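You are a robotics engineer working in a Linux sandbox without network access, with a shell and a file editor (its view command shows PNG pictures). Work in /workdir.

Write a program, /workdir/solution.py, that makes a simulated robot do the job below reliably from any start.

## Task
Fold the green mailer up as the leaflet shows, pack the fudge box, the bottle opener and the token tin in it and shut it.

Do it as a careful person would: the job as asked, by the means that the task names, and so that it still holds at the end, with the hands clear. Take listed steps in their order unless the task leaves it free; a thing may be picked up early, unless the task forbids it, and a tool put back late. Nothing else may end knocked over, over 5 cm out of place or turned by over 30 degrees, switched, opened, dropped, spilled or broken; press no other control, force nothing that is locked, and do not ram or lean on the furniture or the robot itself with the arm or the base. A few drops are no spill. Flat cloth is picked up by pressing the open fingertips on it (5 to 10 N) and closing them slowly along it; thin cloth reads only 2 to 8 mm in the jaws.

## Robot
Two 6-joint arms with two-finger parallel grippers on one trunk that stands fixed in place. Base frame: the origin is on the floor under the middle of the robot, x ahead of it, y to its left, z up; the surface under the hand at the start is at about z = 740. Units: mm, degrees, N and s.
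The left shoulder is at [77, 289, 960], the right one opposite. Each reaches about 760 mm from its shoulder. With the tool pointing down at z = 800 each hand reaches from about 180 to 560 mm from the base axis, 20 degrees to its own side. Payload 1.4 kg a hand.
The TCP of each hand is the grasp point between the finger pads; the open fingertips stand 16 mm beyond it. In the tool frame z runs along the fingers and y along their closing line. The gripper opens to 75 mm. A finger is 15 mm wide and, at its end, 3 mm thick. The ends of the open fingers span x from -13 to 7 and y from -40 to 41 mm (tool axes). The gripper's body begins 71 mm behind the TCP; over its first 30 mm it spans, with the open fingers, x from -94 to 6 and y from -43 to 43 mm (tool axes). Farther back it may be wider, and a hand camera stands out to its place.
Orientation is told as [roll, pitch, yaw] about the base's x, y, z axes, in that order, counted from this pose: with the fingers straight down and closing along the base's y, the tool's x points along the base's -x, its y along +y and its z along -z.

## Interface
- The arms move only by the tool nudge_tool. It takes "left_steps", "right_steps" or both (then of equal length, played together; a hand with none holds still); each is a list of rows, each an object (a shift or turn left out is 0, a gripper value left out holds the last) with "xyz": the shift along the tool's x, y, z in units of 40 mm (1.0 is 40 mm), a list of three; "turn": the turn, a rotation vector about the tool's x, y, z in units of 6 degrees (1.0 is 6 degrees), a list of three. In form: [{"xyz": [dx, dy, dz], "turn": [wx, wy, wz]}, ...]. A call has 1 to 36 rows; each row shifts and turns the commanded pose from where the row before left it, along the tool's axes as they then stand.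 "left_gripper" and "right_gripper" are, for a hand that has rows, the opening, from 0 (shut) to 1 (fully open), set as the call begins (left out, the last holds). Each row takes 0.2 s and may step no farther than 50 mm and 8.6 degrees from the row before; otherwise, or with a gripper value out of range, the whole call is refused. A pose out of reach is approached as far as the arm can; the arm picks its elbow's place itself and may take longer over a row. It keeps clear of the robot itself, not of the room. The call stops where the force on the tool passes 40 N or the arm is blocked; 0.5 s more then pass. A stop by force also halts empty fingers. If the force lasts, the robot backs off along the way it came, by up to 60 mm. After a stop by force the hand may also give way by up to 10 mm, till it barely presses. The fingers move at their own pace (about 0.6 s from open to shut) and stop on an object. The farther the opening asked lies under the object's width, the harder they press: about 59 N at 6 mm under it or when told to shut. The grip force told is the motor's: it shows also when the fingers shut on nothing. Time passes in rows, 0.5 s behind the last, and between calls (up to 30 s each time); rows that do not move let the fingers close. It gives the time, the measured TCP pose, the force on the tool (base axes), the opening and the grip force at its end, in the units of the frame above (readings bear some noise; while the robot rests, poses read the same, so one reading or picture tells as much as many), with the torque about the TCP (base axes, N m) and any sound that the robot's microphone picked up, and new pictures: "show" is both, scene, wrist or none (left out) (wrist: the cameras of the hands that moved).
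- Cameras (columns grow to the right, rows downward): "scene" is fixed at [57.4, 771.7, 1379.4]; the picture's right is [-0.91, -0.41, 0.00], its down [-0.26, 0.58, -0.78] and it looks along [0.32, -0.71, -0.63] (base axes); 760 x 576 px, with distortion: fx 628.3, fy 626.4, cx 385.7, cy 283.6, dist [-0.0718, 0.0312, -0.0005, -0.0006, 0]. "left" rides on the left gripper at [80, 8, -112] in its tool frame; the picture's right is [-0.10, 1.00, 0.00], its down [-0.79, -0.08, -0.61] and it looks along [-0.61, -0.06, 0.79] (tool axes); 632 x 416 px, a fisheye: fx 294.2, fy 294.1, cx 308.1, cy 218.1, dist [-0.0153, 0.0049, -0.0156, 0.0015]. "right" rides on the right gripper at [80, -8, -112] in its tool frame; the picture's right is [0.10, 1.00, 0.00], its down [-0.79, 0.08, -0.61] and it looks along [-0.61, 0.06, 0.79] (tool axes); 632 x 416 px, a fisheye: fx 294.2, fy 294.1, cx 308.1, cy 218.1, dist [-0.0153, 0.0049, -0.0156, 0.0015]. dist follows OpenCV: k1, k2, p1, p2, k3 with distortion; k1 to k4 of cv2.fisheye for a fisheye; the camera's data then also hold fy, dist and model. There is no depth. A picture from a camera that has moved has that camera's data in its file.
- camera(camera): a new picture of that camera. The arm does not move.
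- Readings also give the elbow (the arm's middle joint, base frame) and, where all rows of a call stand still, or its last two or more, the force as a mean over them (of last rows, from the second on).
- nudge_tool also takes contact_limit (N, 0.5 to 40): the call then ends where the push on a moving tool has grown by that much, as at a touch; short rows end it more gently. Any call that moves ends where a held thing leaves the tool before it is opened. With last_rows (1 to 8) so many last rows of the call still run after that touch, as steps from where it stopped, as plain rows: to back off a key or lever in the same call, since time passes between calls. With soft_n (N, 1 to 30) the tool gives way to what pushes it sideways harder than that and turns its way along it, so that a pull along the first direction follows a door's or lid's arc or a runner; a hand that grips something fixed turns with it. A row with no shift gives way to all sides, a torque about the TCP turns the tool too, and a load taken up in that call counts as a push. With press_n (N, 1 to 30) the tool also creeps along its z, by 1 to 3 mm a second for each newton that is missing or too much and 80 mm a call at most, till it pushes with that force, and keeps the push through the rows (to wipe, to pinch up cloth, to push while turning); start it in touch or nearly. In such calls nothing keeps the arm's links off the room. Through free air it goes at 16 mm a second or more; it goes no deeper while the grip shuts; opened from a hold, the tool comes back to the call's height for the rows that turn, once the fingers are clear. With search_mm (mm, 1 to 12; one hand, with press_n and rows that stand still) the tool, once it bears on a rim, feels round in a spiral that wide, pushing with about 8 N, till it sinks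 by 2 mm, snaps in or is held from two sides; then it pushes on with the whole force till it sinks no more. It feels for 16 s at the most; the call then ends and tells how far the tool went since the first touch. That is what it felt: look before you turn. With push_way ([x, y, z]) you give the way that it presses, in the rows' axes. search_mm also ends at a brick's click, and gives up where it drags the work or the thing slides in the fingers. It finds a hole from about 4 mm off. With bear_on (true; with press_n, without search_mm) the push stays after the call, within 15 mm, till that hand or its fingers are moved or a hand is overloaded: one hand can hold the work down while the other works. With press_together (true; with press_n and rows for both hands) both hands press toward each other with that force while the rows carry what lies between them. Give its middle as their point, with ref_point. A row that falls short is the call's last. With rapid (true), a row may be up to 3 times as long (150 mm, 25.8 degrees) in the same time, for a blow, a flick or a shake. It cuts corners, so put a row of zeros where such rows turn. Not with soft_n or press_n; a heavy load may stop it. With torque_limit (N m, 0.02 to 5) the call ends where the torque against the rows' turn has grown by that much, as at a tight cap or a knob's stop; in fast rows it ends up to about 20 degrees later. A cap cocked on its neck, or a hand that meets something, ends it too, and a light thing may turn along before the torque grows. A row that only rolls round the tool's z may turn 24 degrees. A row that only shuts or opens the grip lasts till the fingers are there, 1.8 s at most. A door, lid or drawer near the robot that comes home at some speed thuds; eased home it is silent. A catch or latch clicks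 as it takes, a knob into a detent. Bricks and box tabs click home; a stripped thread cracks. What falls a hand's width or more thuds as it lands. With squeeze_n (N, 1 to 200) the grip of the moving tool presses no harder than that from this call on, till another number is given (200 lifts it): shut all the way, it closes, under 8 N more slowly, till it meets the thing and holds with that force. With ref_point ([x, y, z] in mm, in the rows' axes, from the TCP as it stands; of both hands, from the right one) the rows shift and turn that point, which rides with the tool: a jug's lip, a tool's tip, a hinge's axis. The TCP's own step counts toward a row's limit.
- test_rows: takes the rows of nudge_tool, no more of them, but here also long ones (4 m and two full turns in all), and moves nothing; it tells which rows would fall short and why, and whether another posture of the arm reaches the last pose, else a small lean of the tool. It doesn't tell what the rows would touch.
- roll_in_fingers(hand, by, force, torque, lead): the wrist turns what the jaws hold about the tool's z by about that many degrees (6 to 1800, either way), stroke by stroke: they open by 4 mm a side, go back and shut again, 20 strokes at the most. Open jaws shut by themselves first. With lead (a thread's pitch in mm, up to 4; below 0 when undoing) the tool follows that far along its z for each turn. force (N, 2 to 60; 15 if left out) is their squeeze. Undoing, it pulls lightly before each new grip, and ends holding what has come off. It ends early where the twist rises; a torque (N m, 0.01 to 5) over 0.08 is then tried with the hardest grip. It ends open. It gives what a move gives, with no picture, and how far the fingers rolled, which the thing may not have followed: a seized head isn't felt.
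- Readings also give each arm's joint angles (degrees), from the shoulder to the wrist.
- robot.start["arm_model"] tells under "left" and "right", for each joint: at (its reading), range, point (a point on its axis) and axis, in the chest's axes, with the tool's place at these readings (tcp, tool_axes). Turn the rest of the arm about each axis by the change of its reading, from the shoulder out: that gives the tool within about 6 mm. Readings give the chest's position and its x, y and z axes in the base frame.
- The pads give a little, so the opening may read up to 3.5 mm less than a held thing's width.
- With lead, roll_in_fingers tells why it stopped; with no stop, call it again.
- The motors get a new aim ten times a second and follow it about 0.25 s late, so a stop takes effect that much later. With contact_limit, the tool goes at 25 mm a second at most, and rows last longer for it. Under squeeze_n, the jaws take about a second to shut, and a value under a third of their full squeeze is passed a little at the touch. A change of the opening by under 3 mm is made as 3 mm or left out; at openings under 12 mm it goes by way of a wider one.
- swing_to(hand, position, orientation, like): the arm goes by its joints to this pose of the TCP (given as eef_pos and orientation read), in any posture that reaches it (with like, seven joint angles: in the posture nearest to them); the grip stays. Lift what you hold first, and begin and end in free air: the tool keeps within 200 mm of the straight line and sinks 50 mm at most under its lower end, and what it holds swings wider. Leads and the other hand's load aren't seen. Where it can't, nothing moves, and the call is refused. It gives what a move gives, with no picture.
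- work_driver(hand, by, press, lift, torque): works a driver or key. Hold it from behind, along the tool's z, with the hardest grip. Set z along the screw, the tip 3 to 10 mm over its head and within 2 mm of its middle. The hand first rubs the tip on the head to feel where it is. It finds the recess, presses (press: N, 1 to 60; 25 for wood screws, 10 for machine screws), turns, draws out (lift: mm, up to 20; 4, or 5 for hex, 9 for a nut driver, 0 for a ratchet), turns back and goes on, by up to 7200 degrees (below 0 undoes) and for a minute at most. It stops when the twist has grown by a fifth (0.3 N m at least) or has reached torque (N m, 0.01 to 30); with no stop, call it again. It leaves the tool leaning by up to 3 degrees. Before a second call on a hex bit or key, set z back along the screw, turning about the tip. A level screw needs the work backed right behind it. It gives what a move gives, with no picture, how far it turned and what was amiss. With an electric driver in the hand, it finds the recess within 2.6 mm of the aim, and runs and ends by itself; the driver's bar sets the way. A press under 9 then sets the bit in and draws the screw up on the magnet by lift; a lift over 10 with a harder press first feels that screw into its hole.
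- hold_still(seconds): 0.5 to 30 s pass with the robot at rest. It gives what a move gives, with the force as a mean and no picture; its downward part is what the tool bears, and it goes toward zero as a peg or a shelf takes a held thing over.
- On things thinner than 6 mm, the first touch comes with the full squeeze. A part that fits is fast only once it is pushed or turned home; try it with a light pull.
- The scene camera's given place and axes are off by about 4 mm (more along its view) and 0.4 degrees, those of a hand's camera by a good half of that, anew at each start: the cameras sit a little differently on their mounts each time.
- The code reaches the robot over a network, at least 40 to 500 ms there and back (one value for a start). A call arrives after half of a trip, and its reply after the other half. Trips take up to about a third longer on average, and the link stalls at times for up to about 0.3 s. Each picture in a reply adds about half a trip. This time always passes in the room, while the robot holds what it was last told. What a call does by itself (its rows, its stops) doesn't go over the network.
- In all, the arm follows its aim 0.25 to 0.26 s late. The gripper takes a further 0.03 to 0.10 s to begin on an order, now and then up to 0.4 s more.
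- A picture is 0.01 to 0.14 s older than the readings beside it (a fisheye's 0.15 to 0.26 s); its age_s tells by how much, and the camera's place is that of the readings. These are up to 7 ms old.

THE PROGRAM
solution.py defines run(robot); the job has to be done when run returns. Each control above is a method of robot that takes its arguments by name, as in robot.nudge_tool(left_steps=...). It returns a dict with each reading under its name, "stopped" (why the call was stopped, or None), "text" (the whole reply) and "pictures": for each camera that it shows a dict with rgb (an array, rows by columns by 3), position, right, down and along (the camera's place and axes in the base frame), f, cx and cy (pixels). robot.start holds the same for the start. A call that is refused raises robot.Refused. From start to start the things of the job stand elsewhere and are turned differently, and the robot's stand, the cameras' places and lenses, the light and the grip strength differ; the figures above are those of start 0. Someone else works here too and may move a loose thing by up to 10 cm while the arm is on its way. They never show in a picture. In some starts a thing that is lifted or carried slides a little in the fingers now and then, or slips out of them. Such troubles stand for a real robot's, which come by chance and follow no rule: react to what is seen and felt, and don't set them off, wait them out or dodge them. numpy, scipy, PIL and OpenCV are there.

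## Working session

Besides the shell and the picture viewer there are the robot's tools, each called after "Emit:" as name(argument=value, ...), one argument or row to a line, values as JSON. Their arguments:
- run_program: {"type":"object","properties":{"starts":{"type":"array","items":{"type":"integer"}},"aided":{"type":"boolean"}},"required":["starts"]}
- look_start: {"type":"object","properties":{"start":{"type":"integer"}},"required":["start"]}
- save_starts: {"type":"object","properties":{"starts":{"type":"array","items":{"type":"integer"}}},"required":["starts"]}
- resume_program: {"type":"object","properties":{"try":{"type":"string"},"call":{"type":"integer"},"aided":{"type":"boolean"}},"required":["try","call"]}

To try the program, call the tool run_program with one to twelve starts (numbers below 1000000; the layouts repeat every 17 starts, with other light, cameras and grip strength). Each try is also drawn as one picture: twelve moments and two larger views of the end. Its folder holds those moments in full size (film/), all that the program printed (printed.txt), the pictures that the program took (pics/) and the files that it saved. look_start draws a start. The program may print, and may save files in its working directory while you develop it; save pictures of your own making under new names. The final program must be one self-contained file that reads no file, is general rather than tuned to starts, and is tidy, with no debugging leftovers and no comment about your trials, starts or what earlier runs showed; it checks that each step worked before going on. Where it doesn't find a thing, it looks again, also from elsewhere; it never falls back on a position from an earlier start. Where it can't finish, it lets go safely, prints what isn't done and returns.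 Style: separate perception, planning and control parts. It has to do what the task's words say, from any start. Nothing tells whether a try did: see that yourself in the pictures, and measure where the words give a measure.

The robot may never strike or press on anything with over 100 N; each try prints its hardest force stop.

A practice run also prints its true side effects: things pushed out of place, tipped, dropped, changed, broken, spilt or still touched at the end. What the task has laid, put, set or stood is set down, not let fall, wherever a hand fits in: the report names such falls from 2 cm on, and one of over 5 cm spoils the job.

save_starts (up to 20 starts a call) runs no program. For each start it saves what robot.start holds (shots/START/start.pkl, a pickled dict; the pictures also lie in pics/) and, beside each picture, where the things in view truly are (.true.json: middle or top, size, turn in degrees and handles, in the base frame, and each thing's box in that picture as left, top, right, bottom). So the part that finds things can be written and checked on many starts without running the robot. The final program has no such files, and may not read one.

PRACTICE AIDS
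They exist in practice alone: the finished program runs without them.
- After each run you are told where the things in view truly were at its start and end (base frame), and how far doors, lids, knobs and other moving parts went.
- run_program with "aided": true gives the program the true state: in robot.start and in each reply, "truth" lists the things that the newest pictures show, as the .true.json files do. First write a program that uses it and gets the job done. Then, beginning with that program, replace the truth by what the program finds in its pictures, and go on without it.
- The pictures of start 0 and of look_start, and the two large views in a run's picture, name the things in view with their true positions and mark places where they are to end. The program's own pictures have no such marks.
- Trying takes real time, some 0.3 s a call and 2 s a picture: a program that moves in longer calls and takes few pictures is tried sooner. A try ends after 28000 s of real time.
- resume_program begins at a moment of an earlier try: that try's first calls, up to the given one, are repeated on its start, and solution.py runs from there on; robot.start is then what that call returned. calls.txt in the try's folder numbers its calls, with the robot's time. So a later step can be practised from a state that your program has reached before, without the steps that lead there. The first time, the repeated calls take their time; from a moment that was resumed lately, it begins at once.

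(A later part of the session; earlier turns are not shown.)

```bash
cd /workdir; sed -n 520,700p src/g_job.py; cat x/dev.py; cat x/dbg.py
```

```text
        """Push through stages of (two numbers for the pose, force back, force down); the other hand backs the box."""
        worker, stop, bench = self.arm_at(LEFT), self.arm_at(RIGHT), Bench(self.box)
        forces = np.array([[0, back, -down] for *_, back, down in stages])
        self.steer({worker: [hold(*stage[:2]) for stage in stages], stop: [stop.goal] * len(stages)},
                   {worker: bench.vector(forces), stop: bench.vector(forces * [0, -1, 0])}, bench, {worker: width})

    def measure_lid(self, arm, lid, tuck):
        if not self.measure([arm], {"lid": lid, "tuck": tuck}):
            self.angles.update(lid=lid, tuck=tuck)

    def tuck_in(self):
        """First a finger's side bends the tuck by its edge, then the open fingers lead it behind the front wall."""
        rig, worker, stop, bench = self.rig, self.arm_at(LEFT), self.arm_at(RIGHT), Bench(self.box)

        def by_tip(lid, tuck):
            return bench.hand(on_tuck(lid, tuck, 42, -3), 0, (-27, -15))

        def by_edge(lid, tuck):
            lean = np.interp(lid + tuck, [70, 110, 150], [18, 5, -9])
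            return bench.hand(on_tuck(lid, tuck, 58, 1.3), 0, (-27, lean)) @ shift(0, -8.5, 19)

        def astride(lid, tuck):
            lean = np.interp(lid + tuck, [140, 170], [40, 30])
            return bench.hand(on_tuck(lid, tuck, 42, -1), 0, (-18, -lean)) @ shift(0, 24, 0)

        def on_lid(lid, lean):
            return bench.hand(on_panel("lid", {"back": 89, "lid": lid}, [0, 197, -1]), 0, (-18, -lean)) @ shift(0, -29, 0)

        stand, aside = bench.hand([-10, 65, 42], 192, (48, 14)), bench.hand([165, 75, 70], 170, (45, -5))
        lid, tuck = self.angles["lid"], min(self.angles["tuck"], 10)
        rig.travel({stop: aside, worker: shift(*bench.vector([-70, -10, 30])) @ by_tip(lid - 2, tuck)}, grips={stop: 0, worker: 0}, rest=0)
        rig.move({stop: [shift(*bench.vector([x, 12, 0])) @ stand for x in (90, 0)],
                  worker: [shift(0, 0, z) @ by_tip(lid - 2, tuck) for z in (25, 10)]}, rest=0)
        rig.move({stop: stand, worker: by_tip(lid, tuck)}, speed=40)
        rig.move({worker: [by_tip(a, 10) for a in (lid / 2 + 24, 49)]}, push={worker: -1.0 * UP}, speed=60, rest=2)
        note("lid down", worker, bench)
        rig.move({worker: [shift(*bench.vector([0, -45, 35])) @ worker.goal, shift(*bench.vector([0, -35, 15])) @ by_edge(49, 5)]}, rest=2)
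        self.measure_lid(worker, 47, 10)
        bench, lid, tuck = Bench(self.box), self.angles["lid"], self.angles["tuck"]
        rig.move({worker: shift(*bench.vector([0, -12, 8])) @ by_edge(lid, tuck)}, rest=2)
        rig.settle(worker)
        rig.move({worker: by_edge(lid, tuck)}, speed=40)
        note("at edge", worker, bench)
        self.push_tuck(by_edge, 0, [(lid, tuck + 9, 6, 4), (48, 30, 7, 3.5), (48, 44, 7, 3), (48, 58, 7, 2.8), (48, 72, 7, 2.6),
                                 (48, 84, 7, 2.5), (47, 95, 6.5, 2.5)])
        self.dwell()
        rig.move({worker: [by_edge(48, a) for a in (85, 70, 55)] + [shift(*bench.vector([0, -25, 8])) @ by_edge(48, 50)],
                  stop: [stand] * 4}, speed=80)
        note("released", worker, bench)
        rig.move({worker: shift(*bench.vector([0, -75, 5])) @ astride(45, 15)}, rest=0)
        rig.move({worker: astride(45, 15)}, grips={worker: 48}, rest=2)
        self.measure_lid(worker, 47, 54)
        bench, lid, tuck = Bench(self.box), self.angles["lid"], self.angles["tuck"]
        rig.move({worker: astride(lid, tuck - 16), stop: bench.hand([-10, 65, 42], 192, (48, 14))}, rest=2)
        rig.settle(worker)
        rig.move({worker: astride(lid, tuck)}, speed=40)
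        note("at face", worker, bench)
        self.push_tuck(astride, 48, [(lid + 1, tuck + 12, 3.3, 2.6), (50, 82, 4, 2.6), (51, 94, 4.5, 2.6), (53, 105, 5, 2.6),
                                 (57, 110, 4.5, 3), (63, 110, 4, 3.4), (67, 109, 3.5, 3.8)])
        self.push_tuck(on_lid, 58, [(70, 22, 0, 4), (73, 12, 0, 4), (78, 4, 0, 5), (84, -2, 0, 6), (90, -5, 0, 8)])
        rig.move({worker: [shift(0, 0, z) @ worker.goal for z in (10, 50, 110)],
                  stop: [stop.goal, shift(*bench.vector([0, 12, 0])) @ stop.goal, aside]}, speed=100)

    def shut_lid(self):
        rig, worker, bench = self.rig, self.arm_at(LEFT), Bench(self.box)
        grip = 0, (-12, -4)
        rig.move({worker: bench.hand([0, -32, 110], *grip)}, grips={worker: 0})
        for z, force in ((85, 2), (72, 5), (64, 9)):
            rig.move({worker: bench.hand([0, -32, z], *grip)}, push={worker: -force * UP}, speed=40)
            note("shutting", worker, bench)
        self.dwell()
        self.lift(worker, by=100)

    def lies_at(self, target, within, turned):
        off = gap(self.box, target)
        return np.linalg.norm(off[:2]) < within and abs(off[5]) < turned

    def stages(self):
        """The job in its order."""
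        def both(name, angle):
            return {(name, LEFT): angle, (name, RIGHT): angle}

        def folded(least):
            return lambda: all(self.angles[name] > angle for name, angle in least.items())

        def sideways(within, turned):
            return Stage("turn the blank", self.turn_sideways, {}, lambda: self.lies_at(sideways_pose(self.table), within, turned), 8)

        def square(within, turned):
            return Stage("turn the mailer", self.turn_square, {"front": 88}, lambda: self.lies_at(square_pose(self.table), within, turned), 5)

        still_sideways, still_square = sideways(35, 14), square(30, 10)
        yield Stage("clear the space", self.clear_space, {}, lambda: not self.in_the_way(), 12)
        yield sideways(15, 6)
        yield Stage("loosen the front wall", self.loosen_front, {"front": 20}, folded({"front": 10}), 6, still_sideways)
        yield Stage("loosen the tuck", self.loosen_tuck, {"tuck": 21}, folded({"tuck": 10}), 6, still_sideways)
        yield Stage("raise the back wall", self.fold_back, {"back": 91, "lid": -6, "tuck": 18, **both("back ear", -40)},
                    folded({"back": 82}), 3, still_sideways)
        yield Stage("raise the front wall", self.fold_front, {"front": 90, **both("front ear", -29)}, folded({"front": 82}), 3)
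        yield square(20, 6)
        for side, hand_name in ((LEFT, "left"), (RIGHT, "right")):
            ears = [("back ear", side), ("front ear", side)]
            yield Stage(f"fold the {hand_name} ears", partial(self.fold_ears, side), {**dict.fromkeys(ears, 80), "back": 84, "front": 84},
                        folded(dict.fromkeys(ears, 55)), 3, still_square)
        for side, hand_name in ((RIGHT, "right"), (LEFT, "left")):
            rolled = {("outer", side): 90, ("top", side): 93, ("inner", side): 87, ("back ear", side): 89, ("front ear", side): 89,
                      "back": 88, "front": 88}
            yield Stage(f"roll the {hand_name} side", partial(self.raise_side, side), rolled,
                        folded({("outer", side): 80, ("top", side): 60}), 3, still_square)
        for item in self.items:
            yield Stage(f"pack the {item.name}", partial(self.pack, item), {}, partial(self.is_packed, item), 8, still_square)
        yield Stage("crease the lid", self.crease_lid, {"lid": 53, "tuck": 20, **both("wing", -11)}, folded({"lid": 38}), 3, still_square)
        yield Stage("fold the wings", self.fold_wings, {"lid": 44, "tuck": 4, **both("wing", 87)}, folded(both("wing", 72)), 3)
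        yield Stage("tuck the lid in", self.tuck_in, {"lid": 91, "tuck": 88}, folded({"lid": 75, "tuck": 75}), 3)
        yield Stage("shut the lid", self.shut_lid, {"lid": 91}, folded({"lid": 86}), 3)

    def back_off(self):
        """Let go, and draw both hands out along their fingers and then up."""
        rig = self.rig
        rig.carrying = False
        for arm in rig.arms:
            if arm.goal[2, 3] < 900:
                try:
                    rig.move({arm: [arm.pose @ shift(0, 0, -z) for z in (5, 70)]}, grips={arm: min(75, arm.width + 16)},
                             wait=3, speed=80, squeeze_n=200)
                    rig.move({arm: shift(0, 30 * arm.outward, max(0, 900 - arm.goal[2, 3])) @ arm.goal})
                except Trouble as trouble:
                    log("while backing off:", trouble)

    def achieve(self, stage):
        """Work at a stage, and measure the mailer after each try, until it is done."""
        for _ in range(stage.tries):
            if stage.done():
                return
            if stage.first:
                self.achieve(stage.first)
            try:
                stage.action()
            except Trouble as trouble:
                log("TROUBLE", trouble)
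                self.back_off()
            self.locate(stage.changes)
        if not stage.done():
            raise Trouble(f"it did not work to {stage.name}")


# changes: the crease angles that the action is meant to leave; first: a stage that has to hold before each try
Stage = namedtuple("Stage", "name action changes done tries first", defaults=[None])


def run(robot):
    job = Job(Rig(robot))
    to_do = list(job.stages())
    try:
        job.survey()
        while to_do:
            job.achieve(to_do[0])
            to_do.pop(0)
        print("The mailer is folded, packed and shut.")
    except (Trouble, robot.Refused) as trouble:
        job.back_off()
        print(f"Stopped: {trouble}. Not done: {', '.join(stage.name for stage in to_do)}.")
JOB=None;DRY=globals().get('DRY',False);TRUTH={};GAUGE=np.eye(4);NV=[0]
TN={'front':'front wall','back':'back wall','lid':'lid','tuck':'tuck flap'}
for _s,_n in((-1,'left'),(1,'right')):
    for _k,_v in{'front ear':'front ear','back ear':'back ear','outer':'outer wall','top':'wall top','inner':'inner wall','wing':'lid wing'}.items(): TN[_k,_s]=f'{_n} {_v}'
def short(k): return k if isinstance(k,str) else 'LxR'[k[1]+1]+''.join(w[0] for w in k[0].split())
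def tpose(n):
    t=TRUTH.get(n);return None if t is None else GAUGE@flat_pose(*t['centre'][:2],t['yaw'])
def tangles(): return {k:TRUTH['green mailer '+v]['now'] for k,v in TN.items() if 'green mailer '+v in TRUTH}
def note(t,arm=None,bench=None):
    rig=JOB.rig;x=[]
    if arm:
        B=bench.frame[:3,:3].T
        x=[bench.tip(arm),'lag',B@gap(arm.goal,arm.pose)[:3],'w',arm.width,'F',[int(np.linalg.norm(a.force)) for a in rig.arms]]
    log(round(rig.reply['t'],1),t,*x,tru(rig.reply))
    if any(x['name']=='green mailer' and x['centre'][2]<700 for x in rig.reply.get('truth',[])): raise Fatal('fell')
class Fatal(Exception): pass
def note_item(item):
    p=tpose(item.name)
    if p is not None: log('   item err',item.name,gap(item.pose,p)[[0,1,5]],'z',TRUTH[item.name]['centre'][2],'tilt',TRUTH[item.name]['tilt'])
_take=Rig.take
def _t(self,reply):
    _take(self,reply)
    for l in reply.get('text','').split('\n'):
        if l.strip() and not l.startswith(('t:','left','right','chest','truth','stops so','stopped in')) and not DRY: log('  TXT',reply.get('t'),l[:150])
Rig.take=_t
_look=Rig.look;SAVED=open('views.pkl','wb');LOOKS=[]
def _l(self,arm):
    v=_look(self,arm);TRUTH.update({t['name']:t for t in self.seen.get('truth',[])});NV[0]+=1;LOOKS.append(NV[0])
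    if not DRY:
        pickle.dump(dict(kind='view',n=NV[0],t=self.reply['t'],arm=arm.name,pose=v.pose,q=v.q,wood=arm.wood,mount=arm.mount,width=arm.width,truth=self.seen.get('truth'),gauge=GAUGE,
            pic=dict(self.seen['pictures'][arm.name],rgb=cv2.imencode('.png',np.uint8(v.rgb),[cv2.IMWRITE_PNG_COMPRESSION,1])[1])),SAVED);SAVED.flush()
    return v
Rig.look=_l
_measure=Scout.measure
def _m(self,arms,changes):
    TRUTH.clear();LOOKS.clear();box,angles=self.box,dict(self.angles);t0=time.process_time()
    if DRY: self.angles.update(changes)
    ok=_measure(self,arms,changes);M,A=tpose('green mailer'),tangles()
    if DRY: self.box,self.angles=box,{**angles,**changes}
    pickle.dump(dict(kind='measure',views=list(LOOKS),box=box,angles=angles,changes=changes,M=M,A=A,stage=STAGE[0]),SAVED);SAVED.flush()
    log(round(self.rig.reply['t'],1),'SEEN' if ok else 'UNSEEN',self.box[:2,3],round(yaw_of(self.box),1),' '.join(f'{short(k)}:{self.angles[k]:.0f}' for k in CREASES if k in changes or abs(self.angles[k]-angles[k])>3),f'cpu {time.process_time()-t0:.1f}')
    if M is not None:
        e=gap(self.box,M)[[0,1,5]];bad={short(k):(round(self.angles[k]),round(a)) for k,a in A.items() if abs(self.angles[k]-a)>3}
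        log('   ERR',e,bad)
        if TRUTH['green mailer']['centre'][2]<700: raise Fatal('fell')
        if OVERRIDE:
            if np.abs(e).max()>4 or not ok: self.box=M;log('   override pose')
            for k,a in A.items():
                if abs(self.angles[k]-a)>6 or not ok: self.angles[k]=a
            return True
    return ok
Scout.measure=_m;STAGE=['']
def run(robot):
    global JOB,GAUGE
    if FROM:
        S=pickle.load(open(FROM,'rb'));rig=Rig.__new__(Rig);rig.robot=robot;rig.reply=robot.start;rig.carrying=False;rig.clicks=0;job=Job(rig)
        for i,n in enumerate(('left','right')):
            a=Arm.__new__(Arm);a.__dict__=S['arms'][i];c=Chain.__new__(Chain);c.__dict__=a.chain;a.chain=c;setattr(rig,n,a)
        rig.arms=[rig.left,rig.right];job.__dict__.update(S['job']);GAUGE=S['gauge'];job.table=Table.__new__(Table);job.table.__dict__=S['table']
        for it,p in zip(job.items,S['poses']): it.pose=p
    else: job=Job(Rig(robot));rig=job.rig
    JOB=job
    if DRY: robot.sync(rig)
    def mark(n):
        STAGE[0]=n
        pickle.dump(dict(arms=[dict(a.__dict__,chain=a.chain.__dict__) for a in rig.arms],job={k:v for k,v in job.__dict__.items() if k not in('rig','items','table')},
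            poses=[i.pose for i in job.items],table=job.table.__dict__,gauge=GAUGE,t=rig.reply['t']),open(n.replace(' ','_')+'.pkl','wb'))
        log('==',n,rig.reply['t'])
    n='survey'
    try:
        if not FROM:
            job.survey();M=tpose('green mailer')
            if M is not None: GAUGE=job.box@inv(M)
            log('SURVEY',job.box[:2,3],yaw_of(job.box),'gauge',gap(GAUGE,np.eye(4))[[0,1,5]],job.table.__dict__)
            for it in job.items: note_item(it)
        on=not FROM
        for i,st in enumerate(job.stages()):
            on=on or i==FIRST
            if on:
                n=f'{i:02d} {st.name}';mark(n);job.achieve(st)
                if i==LAST: break
        mark('99 end');print('done',round(rig.reply['t']))
    except (Trouble,Fatal) as e: log('FAILED',n,e);print('failed',n,e)
import pickle, json, os, sys, time
LOG=open('log.txt','w')
def _f(x):
    if isinstance(x,np.ndarray): return np.round(x.astype(float),1).tolist()
    if isinstance(x,(float,np.floating)): return round(float(x),2)
    if isinstance(x,dict): return {k:_f(v) for k,v in x.items()}
    if isinstance(x,(list,tuple)): return [_f(v) for v in x]
    return x
def log(*a): print(*[_f(x) for x in a],file=LOG,flush=True)
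def tru(reply):
    o={}
    for t in reply.get('truth',[]):
        n=t['name'].replace('green mailer ','').replace('left','L').replace('right','R').replace(' wall','')
        if 'now' in t: o[n]=t['now'] if abs(t["now"])>1.2 else None
        elif n=='green mailer': o['M']=t['centre']+[t['yaw'],t['tilt']]
    return ' '.join(f'{k}={v}' for k,v in sorted(o.items()) if v is not None)
```

```bash
cd /workdir; cat src/a_geom.py src/b_kin.py src/d_mailer.py src/d_things.py src/f_ctl.py
```

```text
from collections import namedtuple
from functools import partial

import numpy as np
import cv2
from scipy import ndimage, spatial
from scipy.spatial.transform import Rotation

# ======================================================================
# Geometry: poses are 4 x 4 matrices, lengths in mm, angles in degrees
# ======================================================================

DOWN = np.diag([-1.0, 1.0, -1.0])
UP = np.array([0.0, 0, 1])
TABLE_Z = 740.0


def rot(vector):
    """Rotation matrices from rotation vectors."""
    v = np.radians(np.asarray(vector, float))
    return Rotation.from_rotvec(v.reshape(-1, 3)).as_matrix().reshape(v.shape[:-1] + (3, 3))


def unrot(matrix):
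    """Rotation vectors from rotation matrices."""
    m = np.asarray(matrix)[..., :3, :3]
    return np.degrees(Rotation.from_matrix(m.reshape(-1, 3, 3)).as_rotvec()).reshape(m.shape[:-2] + (3,))


def frame(rotation=np.eye(3), origin=(0, 0, 0)):
    rotation, origin = np.asarray(rotation, float), np.asarray(origin, float)
    pose = np.zeros(np.broadcast_shapes(rotation.shape[:-2], origin.shape[:-1]) + (4, 4))
    pose[..., :3, :3], pose[..., :3, 3], pose[..., 3, 3] = rotation, origin, 1
    return pose


def shift(x, y, z):
    return frame(origin=(x, y, z))


def turn_about(point, vector):
    r = rot(vector)
    return frame(r, point - r @ np.asarray(point, float))


def flat_pose(x, y, yaw, z=TABLE_Z):
    """A level frame; as a rule it lies on the table."""
    return frame(rot(np.multiply.outer(yaw, UP)), np.stack(np.broadcast_arrays(x, y, z), -1))


def yaw_of(pose):
    return np.degrees(np.arctan2(pose[1, 0], pose[0, 0]))


def laid_flat(pose):
    return flat_pose(pose[0, 3], pose[1, 3], yaw_of(pose))


def wrap(angle, period=360):
    return (angle + period / 2) % period - period / 2


def apply(pose, points):
    return np.asarray(points, float) @ pose[:3, :3].T + pose[:3, 3]


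def unit(v):
    v = np.asarray(v, float)
    return v / (np.linalg.norm(v, axis=-1, keepdims=True) + 1e-12)


def gap(a, b):
    """Shift and turn that lead from pose b to pose a."""
    turn = unrot(a[..., :3, :3] @ np.swapaxes(b[..., :3, :3], -1, -2))
    return np.concatenate([a[..., :3, 3] - b[..., :3, 3], turn], -1)


def nudged(pose, step):
    return frame(rot(step[..., 3:]) @ pose[..., :3, :3], pose[..., :3, 3] + step[..., :3])


def blend(a, b, share):
    return nudged(a, np.multiply.outer(share, gap(b, a)))


def outline_points(corners, step):
    """Points along a closed outline."""
    corners = np.asarray(corners, float)
    return np.vstack([np.linspace(a, b, int(np.linalg.norm(b - a) / step) + 1, endpoint=False)
                      for a, b in zip(corners, np.roll(corners, -1, 0))])


def improve(misfit, guess, expected, spread, tolerance):
    """One robust Gauss-Newton step; misfit takes a batch of guesses."""
    misses = misfit(np.vstack([guess, guess + 1e-3 * np.diag(spread)]))
    slopes = (misses[1:] - misses[0]) / 1e-3
    weighted = slopes / (1 + (misses[0] / tolerance) ** 2)
    pull = weighted @ misses[0] + (guess - expected) / spread
    return guess - spread * np.linalg.solve(weighted @ slopes.T + np.eye(len(guess)), pull)


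inv = np.linalg.inv


# ======================================================================
# Arm kinematics, and the model of how the true hand differs from its reading
# ======================================================================

JOINTS = [0, 1, 3, 4, 5, 6]
STIFFNESS = np.radians([80, 80, 80, 40, 10, 10])           # N m per degree
FRICTION_LAG = np.array([0.3, 1.25, 0.9, 0.7, 0.7, 0.55])  # degrees
BACKLASH = 0.14
MIDDLE_POSTURE = np.array([0.0, 40, 90, 50, 90, 0])
# joint zeros (6), base shift and turn (6), tool shift and turn (6), sag of joints 2 to 5 (4)
ERROR_SPREAD = np.array([1, 1, 1, 4, 1, 1, 15, 15, 8, 1, 1.5, 1, 2, 2, 2, .3, .3, .3, .05, .08, .3, .5])
ERROR_MEAN = np.concatenate([np.zeros(18), [0.03, 0.03, 0.5, 0.8]])


class Chain:
    """Forward and inverse kinematics of one arm; all methods take batches."""

    def __init__(self, model, chest):
        self.at = np.array(model["at"])[JOINTS]
        self.limits = np.array(model["range"])[JOINTS]
        self.points = np.array(model["point"])[JOINTS] + chest
        self.axes = unit(np.array(model["axis"])[JOINTS])
        axes = Rotation.from_matrix(np.array(model["tool_axes"]).T).as_matrix()
        self.tool = frame(axes, np.array(model["tcp"]) + chest)

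    def links(self, q):
        """The tool's pose, and a point and the axis of each joint."""
        turns = rot((q - self.at)[..., None] * self.axes)
        moves = frame(turns, self.points - (turns @ self.points[..., None])[..., 0])
        pose, points, axes = frame(origin=np.zeros(q.shape[:-1] + (3,))), [], []
        for i in range(6):
            points.append(pose[..., :3, :3] @ self.points[i] + pose[..., :3, 3])
            axes.append(pose[..., :3, :3] @ self.axes[i])
            pose = pose @ moves[..., i, :, :]
        return pose @ self.tool, np.stack(points, -2), np.stack(axes, -2)

    def read_pose(self, q):
        return self.links(q)[0]

    def jacobian(self, q, tool_point=(0, 0, 0)):
        """Shift (mm) and turn (degrees) per degree of each joint."""
        pose, points, axes = self.links(q)
        at = pose[..., :3, :3] @ np.asarray(tool_point, float) + pose[..., :3, 3]
        return np.swapaxes(np.concatenate([np.radians(np.cross(axes, at[..., None, :] - points)), axes], -1), -1, -2)

    def weight_torque(self, q):
        pose, points, axes = self.links(q)
        hand = pose[..., :3, :3] @ np.array([-43.0, 0, -110]) + pose[..., :3, 3]
        masses = [(points[..., 1:3, :].mean(-2), 1.3, 1), (points[..., 2:4, :].mean(-2), 1.0, 2),
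                  (points[..., 4, :], 0.4, 3), (hand, 1.0, 5)]
        return sum((np.cross(c[..., None, :] - points, [0, 0, -9.81e-3 * kg]) * axes).sum(-1) * (np.arange(6) <= last)
                   for c, kg, last in masses)

    def true_pose(self, q, errors):
        sag = self.weight_torque(q) * np.insert(errors[..., 18:22], [0, 4], 0, -1)
        base = frame(origin=errors[..., 6:9]) @ turn_about(self.points[0], errors[..., 9:12])
        return base @ self.read_pose(q + errors[..., :6] + sag) @ frame(rot(errors[..., 15:18]), errors[..., 12:15])

    def solve(self, poses, q, errors=None):
        """Joint angles for the poses (true ones, given errors), and by how many mm each is missed."""
        q = np.broadcast_to(q, poses.shape[:-2] + (6,)).copy()
        scale = np.array([1, 1, 1, 3, 3, 3.0])
        for _ in range(40):
            miss = gap(poses, self.read_pose(q) if errors is None else self.true_pose(q, errors)) * scale
            if np.abs(miss).max() < 0.03:
                break
            j = self.jacobian(q) * scale[:, None]
            jt = np.swapaxes(j, -1, -2)
            step = np.linalg.solve(jt @ j + 0.01 * np.eye(6), jt @ miss[..., None])[..., 0]
            step /= np.maximum(1, np.abs(step).max(-1, keepdims=True) / 25)
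            q = np.clip(q + step, self.limits[:, 0] + 2, self.limits[:, 1] - 2)
        return q, np.linalg.norm(miss, axis=-1)


# ======================================================================
# The mailer: panels as cut from the flat blank. x runs along the long walls, y toward the lid.
# ======================================================================

BOARD = 2.6
LEFT, RIGHT = -1, 1


def mirrored(half):
    return half + [(-x, y) for x, y in half[::-1]]


def blank_panels():
    """name: (parent, a point of the crease, the flat direction away from the crease, outline)."""
    notch = [(10, -121.8), (7, -114.8), (0.1, -111.8)]
    panels = {
        "base": (None, None, None, mirrored([(98.4, -59), (98.4, 59)])),
        "front": ("base", (0, -59), (0, -1), mirrored(notch[::-1] + [(95, -121.8), (95, -59)])),
        "back": ("base", (0, 59), (0, 1), mirrored([(95, 59), (95, 122)])),
        "lid": ("back", (0, 122), (0, 1), mirrored([(87, 122), (87, 236.7)])),
        "tuck": ("lid", (0, 236.7), (0, 1), mirrored([(82.5, 236.7), (82.2, 274.6), (77, 286.9), (65.1, 294.4)])),
    }
    ear = [(95, 62), (145, 62), (149.5, 66), (149.5, 104.1), (124.4, 118), (95, 119.9)]
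    wing = [(87, 124.7), (99.9, 127.3), (112.5, 135.5), (126.3, 150.2), (140.8, 172.9), (140.8, 211.8), (87, 230.8)]
    for s in (LEFT, RIGHT):
        for name, parent, crease, outline in (
                ("front ear", "front", 95, [(x, -y) for x, y in ear]),
                ("back ear", "back", 95, ear),
                ("outer", "base", 98.4, [(98.4, -60.5), (161.3, -60.5), (161.3, 60.5), (98.4, 60.5)]),
                ("top", ("outer", s), 161.3, [(161.3, -56.6), (168.1, -56.3), (168.1, 56.3), (161.3, 56.6)]),
                ("inner", ("top", s), 168.1, [(168.1, -56.3), (228.7, -53.4), (228.7, 53.4), (168.1, 56.3)]),
                ("wing", "lid", 87, wing)):
            panels[name, s] = (parent, (s * crease, 0), (s, 0), [(s * x, y) for x, y in outline])
    return panels


PANELS = blank_panels()


def panel_poses(angles):
    """Where each panel's flat coordinates lie in the base panel's frame, at these crease angles."""
    poses = {}
    for name, (parent, crease, away, _) in PANELS.items():
        if parent is None:
            poses[name] = np.eye(4)
        else:
            axis = np.array([away[1], -away[0], 0.0])
            poses[name] = poses[parent] @ turn_about(np.array([*crease, BOARD / 2]), np.multiply.outer(angles.get(name, 0), axis))
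    return poses


def on_panel(name, angles, point):
    """Where a point of a panel, given in flat coordinates, lies at these crease angles."""
    return apply(panel_poses(angles)[name], point)


def on_blank(points):
    """Which flat points lie on the card."""
    shapes = [np.array(p[3], np.float32) for p in PANELS.values()]
    return np.array([any(cv2.pointPolygonTest(s, (float(x), float(y)), False) >= 0 for s in shapes) for x, y in points])


def blank_rim(step=4.0):
    """Points along the flat blank's outer rim, with their outward normals."""
    points, normals = [], []
    for *_, outline in PANELS.values():
        corners = np.array(outline, float)
        sense = np.sign(cv2.contourArea(corners.astype(np.float32), True))
        for a, b in zip(corners, np.roll(corners, -1, 0)):
            length = np.linalg.norm(b - a)
            if length > 11:
                along = np.linspace(3, length - 3, max(2, int(length / step)))
                points += list(a + np.outer(along, (b - a) / length))
                normals += [sense * np.array([b[1] - a[1], a[0] - b[0]]) / length] * len(along)
    points, normals = np.array(points), np.array(normals)
    tab = (np.abs(points[:, 0]) > 225) & (np.abs(np.abs(points[:, 1]) - 31) < 13)
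    keep = ~on_blank(points + 5 * normals) & ~tab
    return (np.column_stack([points[keep], np.full(keep.sum(), BOARD)]),
            np.column_stack([normals[keep], np.zeros(keep.sum())]))


RIM, RIM_NORMALS = blank_rim()


# ======================================================================
# The things to pack
# ======================================================================

class Item:
    """A flat thing; x runs along it. slot is its place in the box, tilt how it is leant going in."""
    height = 17

    def __init__(self, name, size, parts, grip_width, grip_at, slot, tilt, lead=3):
        self.name, (self.length, self.width), self.parts = name, size, parts
        self.grip_width, self.grip_at, self.slot, self.tilt = grip_width, grip_at, slot, tilt
        self.lead = lead   # how far the grip lies toward the hand's camera
        self.round = self.length == self.width
        self.radius = self.length / 2 + (0 if self.round else 5)
        self.turns = np.arange(0, 360, 20 if self.round else 180)
        self.pose = None

    @property
    def side(self):
        return LEFT if self.pose[1, 3] > 60 else RIGHT

    def footprint(self):
        return apply(self.pose, np.pad(outline_points(np.vstack([part.outlines[0] for part in self.parts]), 12), ((0, 0), (0, 1))))[:, :2]

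    def grips(self, pitches):
        """Fingertip poses in the item's frame, leant toward the hand's bulk by these angles."""
        return np.array([frame(rot([0, 0, turn]), (self.grip_at, 0, 0))
                         @ hand([-self.lead, 0, 5.5 + np.sin(np.radians(pitch)) * (13 if pitch > 0 else -7)], 0, (pitch, 0))
                         for turn in self.turns for pitch in pitches])


Part = namedtuple("Part", "colours weight outlines bottom top")


def things_to_pack():
    def oblong(first, last, width):
        return [[(first, -width / 2), (last, -width / 2), (last, width / 2), (first, width / 2)]]

    disc = [26.5 * rot(np.outer(np.arange(0, 360, 15), UP))[:, :2, 0]]
    return [Item("fudge box", (100, 48), [Part([CREAM], 1, oblong(-50, 50, 48), 5, 17)], 48, 0, (-28, 23), 15, lead=8),
            Item("bottle opener", (114, 34), [Part([BROWN], 0.7, oblong(-57, 21, 24), 2, 15),
                                              Part([GREY, CREAM], 0.35, oblong(21, 57, 34), 7, 10)], 26, -6, (-20, -22), 0),
            Item("token tin", (53, 53), [Part([RED, BROWN], 1, disc, 0, 17)], 53, 0, (53, 21), 16)]


# ======================================================================
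# Control: the arms, commanded in true room coordinates
# ======================================================================

TIP = np.array([0.0, 0, 16])   # the shut fingertips in the tool's frame
HAND_BALLS = np.array([[-25, 0, -35, 25], [-43, 25, -85, 30], [-43, -25, -85, 30], [-70, 0, -85, 28],
                       [85, 0, -118, 28], [-43, 0, -166, 45]], float)   # middle and radius, in the tool's frame
STAND = np.array([[0, 0, 835], [163, 440, 20]])                         # middle and half size


class Trouble(Exception):
    """A step did not work."""


class Arm:
    def __init__(self, name, start):
        self.name = name
        self.chain = Chain(start["arm_model"][name], np.array(start["chest position"]))
        self.errors = ERROR_MEAN.copy()
        self.outward = 1 if name == "left" else -1
        self.sightings, self.tips, self.wood = [], [], None
        self.heading = np.zeros(6)
        self.push = np.zeros(6)
        self.lags = np.array([-FRICTION_LAG, FRICTION_LAG])
        self.run_up = np.zeros(6)
        self.take(start)
        self.aim, self.aim_q, self.goal_q = self.reading, self.q, self.q
        self.mount = self.nominal_mount = inv(self.reading) @ View(start["pictures"][name]).pose

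    def take(self, reply):
        turn = Rotation.from_euler("xyz", reply[self.name + "_orientation"], degrees=True).as_matrix()
        self.reading = frame(turn @ DOWN, reply[self.name + "_eef_pos"])
        self.q = self.chain.solve(self.reading, np.array(reply[self.name + "_joint angles"])[JOINTS])[0]
        self.force = np.array(reply.get(self.name + "_mean force", reply[self.name + "_wrist_force"]))
        self.width = reply[self.name + "_gripper_width"]

    @property
    def link_q(self):
        """The links' angles: the motors' angles less the play in the gears."""
        return self.q - BACKLASH * np.clip((self.aim_q - self.q) / FRICTION_LAG, -1, 1)

    @property
    def pose(self):
        """Where the fingertips truly are."""
        return self.chain.true_pose(self.link_q, self.errors) @ shift(*TIP)

    @property
    def goal(self):
        """Where the fingertips were last sent."""
        return self.chain.true_pose(self.goal_q, self.errors) @ shift(*TIP)

    def camera_at(self, q):
        return self.chain.true_pose(q, self.errors) @ self.mount

    def easy_lean(self, points, more=0):
        """The lean toward the shoulder that brings points on the table well within reach."""
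        home = self.chain.points[0, :2] - np.asarray(points)[..., :2]
        return unit(home) * (more + np.maximum(0, np.linalg.norm(home, axis=-1, keepdims=True) - 440) * 0.23)

    def bearing(self, point):
        """The direction from the shoulder to a point."""
        x, y = np.asarray(point)[:2] - self.chain.points[0, :2]
        return np.degrees(np.arctan2(y, x))

    def posture(self, poses):
        """Joint angles for fingertip poses, found from the arm's middle posture, and by how much each is missed."""
        return self.chain.solve(poses @ shift(*-TIP), MIDDLE_POSTURE, self.errors)

    def ease(self, poses, obstacles=None):
        """How far from joint limits (degrees), the stand and obstacles (mm) the poses are; below 0 they won't do."""
        q, miss = self.posture(poses)
        limits = np.minimum(q - self.chain.limits[:, 0], self.chain.limits[:, 1] - q).min(-1)
        tool = self.chain.read_pose(q)
        balls = (tool[..., None, :3, :3] @ HAND_BALLS[:, :3, None])[..., 0] + tool[..., None, :3, 3]
        stand = (np.linalg.norm(np.maximum(0, np.abs(balls - STAND[0]) - STAND[1]), axis=-1) - HAND_BALLS[:, 3]).min(-1)
        room = limits + 99 if obstacles is None else (distances(balls, obstacles) - HAND_BALLS[:, 3]).min(-1)
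        return np.minimum.reduce([limits - 5, stand - 30, room - 12]) - 10 * (miss > 1) * miss

    def joints_for(self, poses):
        """Joint angles along a way of fingertip poses, from the present posture on, and by how much each is missed."""
        q, miss = self.chain.solve(poses @ shift(*-TIP), self.goal_q, self.errors)
        for _ in range(4):
            first = (miss > 1).argmax()
            if first:
                q[first:], miss[first:] = self.chain.solve(poses[first:] @ shift(*-TIP), q[first - 1], self.errors)
        return q, miss

    def plan(self, poses, forces):
        """Joint aims that follow the poses in spite of friction, and push with the forces."""
        q, miss = self.joints_for(poses)
        if miss.max() > 4:
            raise Trouble(f"the {self.name} hand cannot reach {np.round(poses[miss.argmax(), :3, 3])}")
        jacobian = self.chain.jacobian(q, TIP) * np.repeat([np.degrees(1e-3), 1], 3)[:, None]
        push = (jacobian[:, :forces.shape[1]] * forces[..., None]).sum(1) / STIFFNESS
        aims = []
        for row, extra in zip(q, push):
            moved = row - self.goal_q
            self.heading = np.clip(self.heading + moved / 0.15, -1, 1)
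            self.run_up = np.where(moved * self.run_up >= 0, self.run_up + moved, moved)
            aims.append(row + self.lead(self.heading) + extra)
            self.goal_q, self.push = row, extra
        return np.array(aims)

    def lead(self, heading):
        """How far the aim has to run ahead of joints that move this way."""
        return self.lags.mean(0) + heading * ((self.lags[1] - self.lags[0]) / 2 + BACKLASH)

    def learn_lags(self):
        """After a free move, note how far each joint that ran a good way stayed behind its aim."""
        for way, sign in enumerate((-1, 1)):
            lag = sign * np.clip(sign * (self.aim_q - self.q), 0.3 * FRICTION_LAG, 1.7 * FRICTION_LAG)
            self.lags[way] += np.where(sign * self.run_up > 3, 0.25 * (lag - self.lags[way]), 0)

    def correction(self):
        """A joint aim that takes each joint the rest of the way to its goal."""
        miss = self.goal_q - self.link_q
        lag = self.aim_q - self.q
        far = np.abs(miss) > 0.15
        onward = lag * np.sign(miss) > 0.6 * FRICTION_LAG
        aim = np.where(onward, self.aim_q + 0.8 * miss, self.goal_q + self.lead(0.8 * np.sign(miss)))
        self.heading = np.where(far, np.sign(miss), self.heading)
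        return np.where(far, aim, self.aim_q)


class Rig:
    """Both arms."""

    def __init__(self, robot):
        self.robot = robot
        self.left, self.right = Arm("left", robot.start), Arm("right", robot.start)
        self.arms = [self.left, self.right]
        self.reply = robot.start
        self.carrying = False
        self.clicks = 0

    def take(self, reply):
        self.reply = reply
        self.clicks += str(reply.get("heard")).count("click")
        for arm in self.arms:
            arm.take(reply)

    def send(self, aims, grips=None, **options):
        """Play joint aims, {arm: rows}."""
        count = max(len(a) for a in aims.values())
        tracks = {arm: np.vstack([arm.aim_q, a] + [a[-1:]] * (count - len(a))) for arm, a in aims.items()}
        strides = np.array([gap(p[1:], p[:-1]) for p in (arm.chain.read_pose(t) for arm, t in tracks.items())])
        parts = np.maximum(np.linalg.norm(strides[..., :3], axis=-1) / 45, np.linalg.norm(strides[..., 3:], axis=-1) / 8)
        times = np.concatenate([i + np.arange(1, n + 1) / n for i, n in enumerate(parts.max(0).astype(int) + 1)])
        while len(times):
            call = dict(options)
            for arm, track in tracks.items():
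                q = np.array([np.interp(times[:36], np.arange(count + 1), joint) for joint in track.T]).T
                poses = arm.chain.read_pose(q)
                steps = inv(np.concatenate([[arm.aim], poses[:-1]])) @ poses
                call[arm.name + "_steps"] = [{"xyz": (s[:3, 3] / 40).tolist(), "turn": (unrot(s) / 6).tolist()}
                                             for s in steps]
                if grips and arm in grips:
                    call[arm.name + "_gripper"] = float(np.clip(grips[arm] / 75, 0, 1))
                arm.aim, arm.aim_q = poses[-1], q[-1]
            self.take(self.robot.nudge_tool(**call))
            times = times[36:]
            if self.reply["stopped"] or "short by" in self.reply["text"]:
                log("STOP", self.reply["stopped"], [l for l in self.reply["text"].split("\n") if "short" in l])
                reason = self.reply["stopped"] or "a hand fell short of its pose"
                goals = {arm: arm.goal_q for arm in tracks}
                for arm in tracks:
                    self.anchor(arm)
                if self.carrying or "left the tool" not in reason:
                    raise Trouble(reason)
                done = sum(np.abs(track[1:] - arm.q).sum(1) for arm, track in tracks.items()).argmin()
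                for arm in tracks:
                    arm.goal_q = goals[arm]
                return self.send({arm: track[1 + done:] for arm, track in tracks.items()}, grips, **options)

    def anchor(self, arm):
        """After a stop, give the arm a known aim again: the pose that it is in."""
        arm.aim, arm.aim_q, arm.goal_q = arm.reading, arm.q, arm.q
        turn = Rotation.from_matrix(arm.aim[:3, :3] @ DOWN).as_euler("xyz", degrees=True)
        try:
            self.take(self.robot.swing_to(hand=arm.name, position=arm.aim[:3, 3].tolist(), orientation=turn.tolist()))
        except self.robot.Refused as e:
            log("refused", e)

    def move(self, paths, speed=150, push=None, grips=None, wait=0, rest=1, **options):
        """Take the fingertips through poses, {arm: poses}, in step with each other. push: {arm: force or forces}."""
        ways = {arm: np.concatenate([[arm.goal], np.reshape(p, (-1, 4, 4))]) for arm, p in paths.items()}
        legs = np.array([gap(w[1:], w[:-1]) for w in ways.values()])
        lengths = np.maximum(np.linalg.norm(legs[..., :3], axis=-1), 4 * np.linalg.norm(legs[..., 3:], axis=-1)).max(0)
        marks = np.concatenate([[0], np.cumsum(lengths + 1e-3)])
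        count = int(marks[-1] / (0.2 * speed)) + 1
        at = np.interp(np.arange(1 - wait, count + 1) / count * marks[-1], marks, np.arange(len(marks)))
        leg = np.minimum(at.astype(int), len(lengths) - 1)
        aims = {}
        for (arm, way), steps in zip(ways.items(), legs):
            poses = nudged(way[leg], steps[leg] * (at - leg)[:, None])
            forces = (np.zeros((len(lengths), 1)) + (push or {}).get(arm, np.zeros(3)))[leg]
            rows = arm.plan(poses, forces)
            aims[arm] = np.vstack([rows] + [rows[-1:]] * rest)
        self.send(aims, grips, **options)
        if rest >= 2 and not push:
            for arm in aims:
                arm.learn_lags()

    def travel(self, goals, speed=220, rest=2, **options):
        """Straight through free air to poses, {arm: pose}, turning the hand the way that its joints allow."""
        paths = {}
        for arm, goal in goals.items():
            by_joints = arm.chain.true_pose(np.linspace(arm.goal_q, arm.posture(goal)[0], 9)[1:], arm.errors) @ shift(*TIP)
            by_joints[-1] = goal
            straight = frame(by_joints[:, :3, :3], np.linspace(arm.goal[:3, 3], goal[:3, 3], 9)[1:])
            paths[arm] = straight if arm.joints_for(straight)[1].max() < 1 else by_joints
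        self.move(paths, speed, rest=rest, **options)

    def press(self, forces, first=0.08):
        """Lean on what the fingertips touch, building the forces up gently."""
        shares = [s for s in (0.08, 0.16, 0.3, 0.6, 1, 1) if s >= first]
        self.send({arm: arm.plan(np.array([arm.goal] * len(shares)), np.outer(shares, force))
                   for arm, force in forces.items()})

    def settle(self, *arms, within=1.2, tries=3):
        """Bring free hands the last millimetres to their goals."""
        for _ in range(tries):
            off = [arm for arm in arms if np.linalg.norm(arm.pose[:3, 3] - arm.goal[:3, 3]) > within]
            if off:
                self.send({arm: np.array([arm.correction()] * 2) for arm in off})

    def grip(self, widths, **options):
        self.send({arm: arm.aim_q[None] for arm in widths}, widths, **options)

    def look(self, arm):
        """A new picture from a hand's camera, placed by the error model."""
        self.seen = self.robot.camera(camera=arm.name)
        view = View(self.seen["pictures"][arm.name])
        view.arm, view.q, view.pose = arm, arm.link_q, arm.camera_at(arm.link_q)
        arm.wood = view.name_colours(arm.wood, arm.mount, arm.width)
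        return view


def hand(point, yaw=0, lean=(0, 0)):
    """A fingertip pose: fingers down, the hand's bulk toward yaw, then the wrist leant over toward lean (x, y)."""
    return frame(rot(np.asarray(lean, float) @ [[0, 1, 0], [-1, 0, 0]]) @ rot([0, 0, yaw]) @ DOWN, point)


class Bench:
    """The mailer's frame; with side -1 it is mirrored, so that one plan serves both ends."""

    def __init__(self, box, side=1, slack=1.0):
        self.frame = box @ np.diag([side, 1.0, 1, 1])
        self.slack = np.array([slack, 1])   # the share of each lean that is used
        self.flip = np.diag([1, side, 1.0, 1])

    def place(self, poses):
        return self.frame @ np.asarray(poses) @ self.flip

    def hand(self, points, yaw, lean=(0, 0)):
        return self.place(hand(points, yaw, self.slack * lean))

    def vector(self, v):
        return np.asarray(v, float) @ self.frame[:3, :3].T

    def wrench(self, force, lever):
        force = self.vector(force)
        return np.concatenate([force, np.cross(self.vector(lever), force) / 1000])

    def tip(self, arm):
        return apply(inv(self.frame), arm.pose[:3, 3])
```

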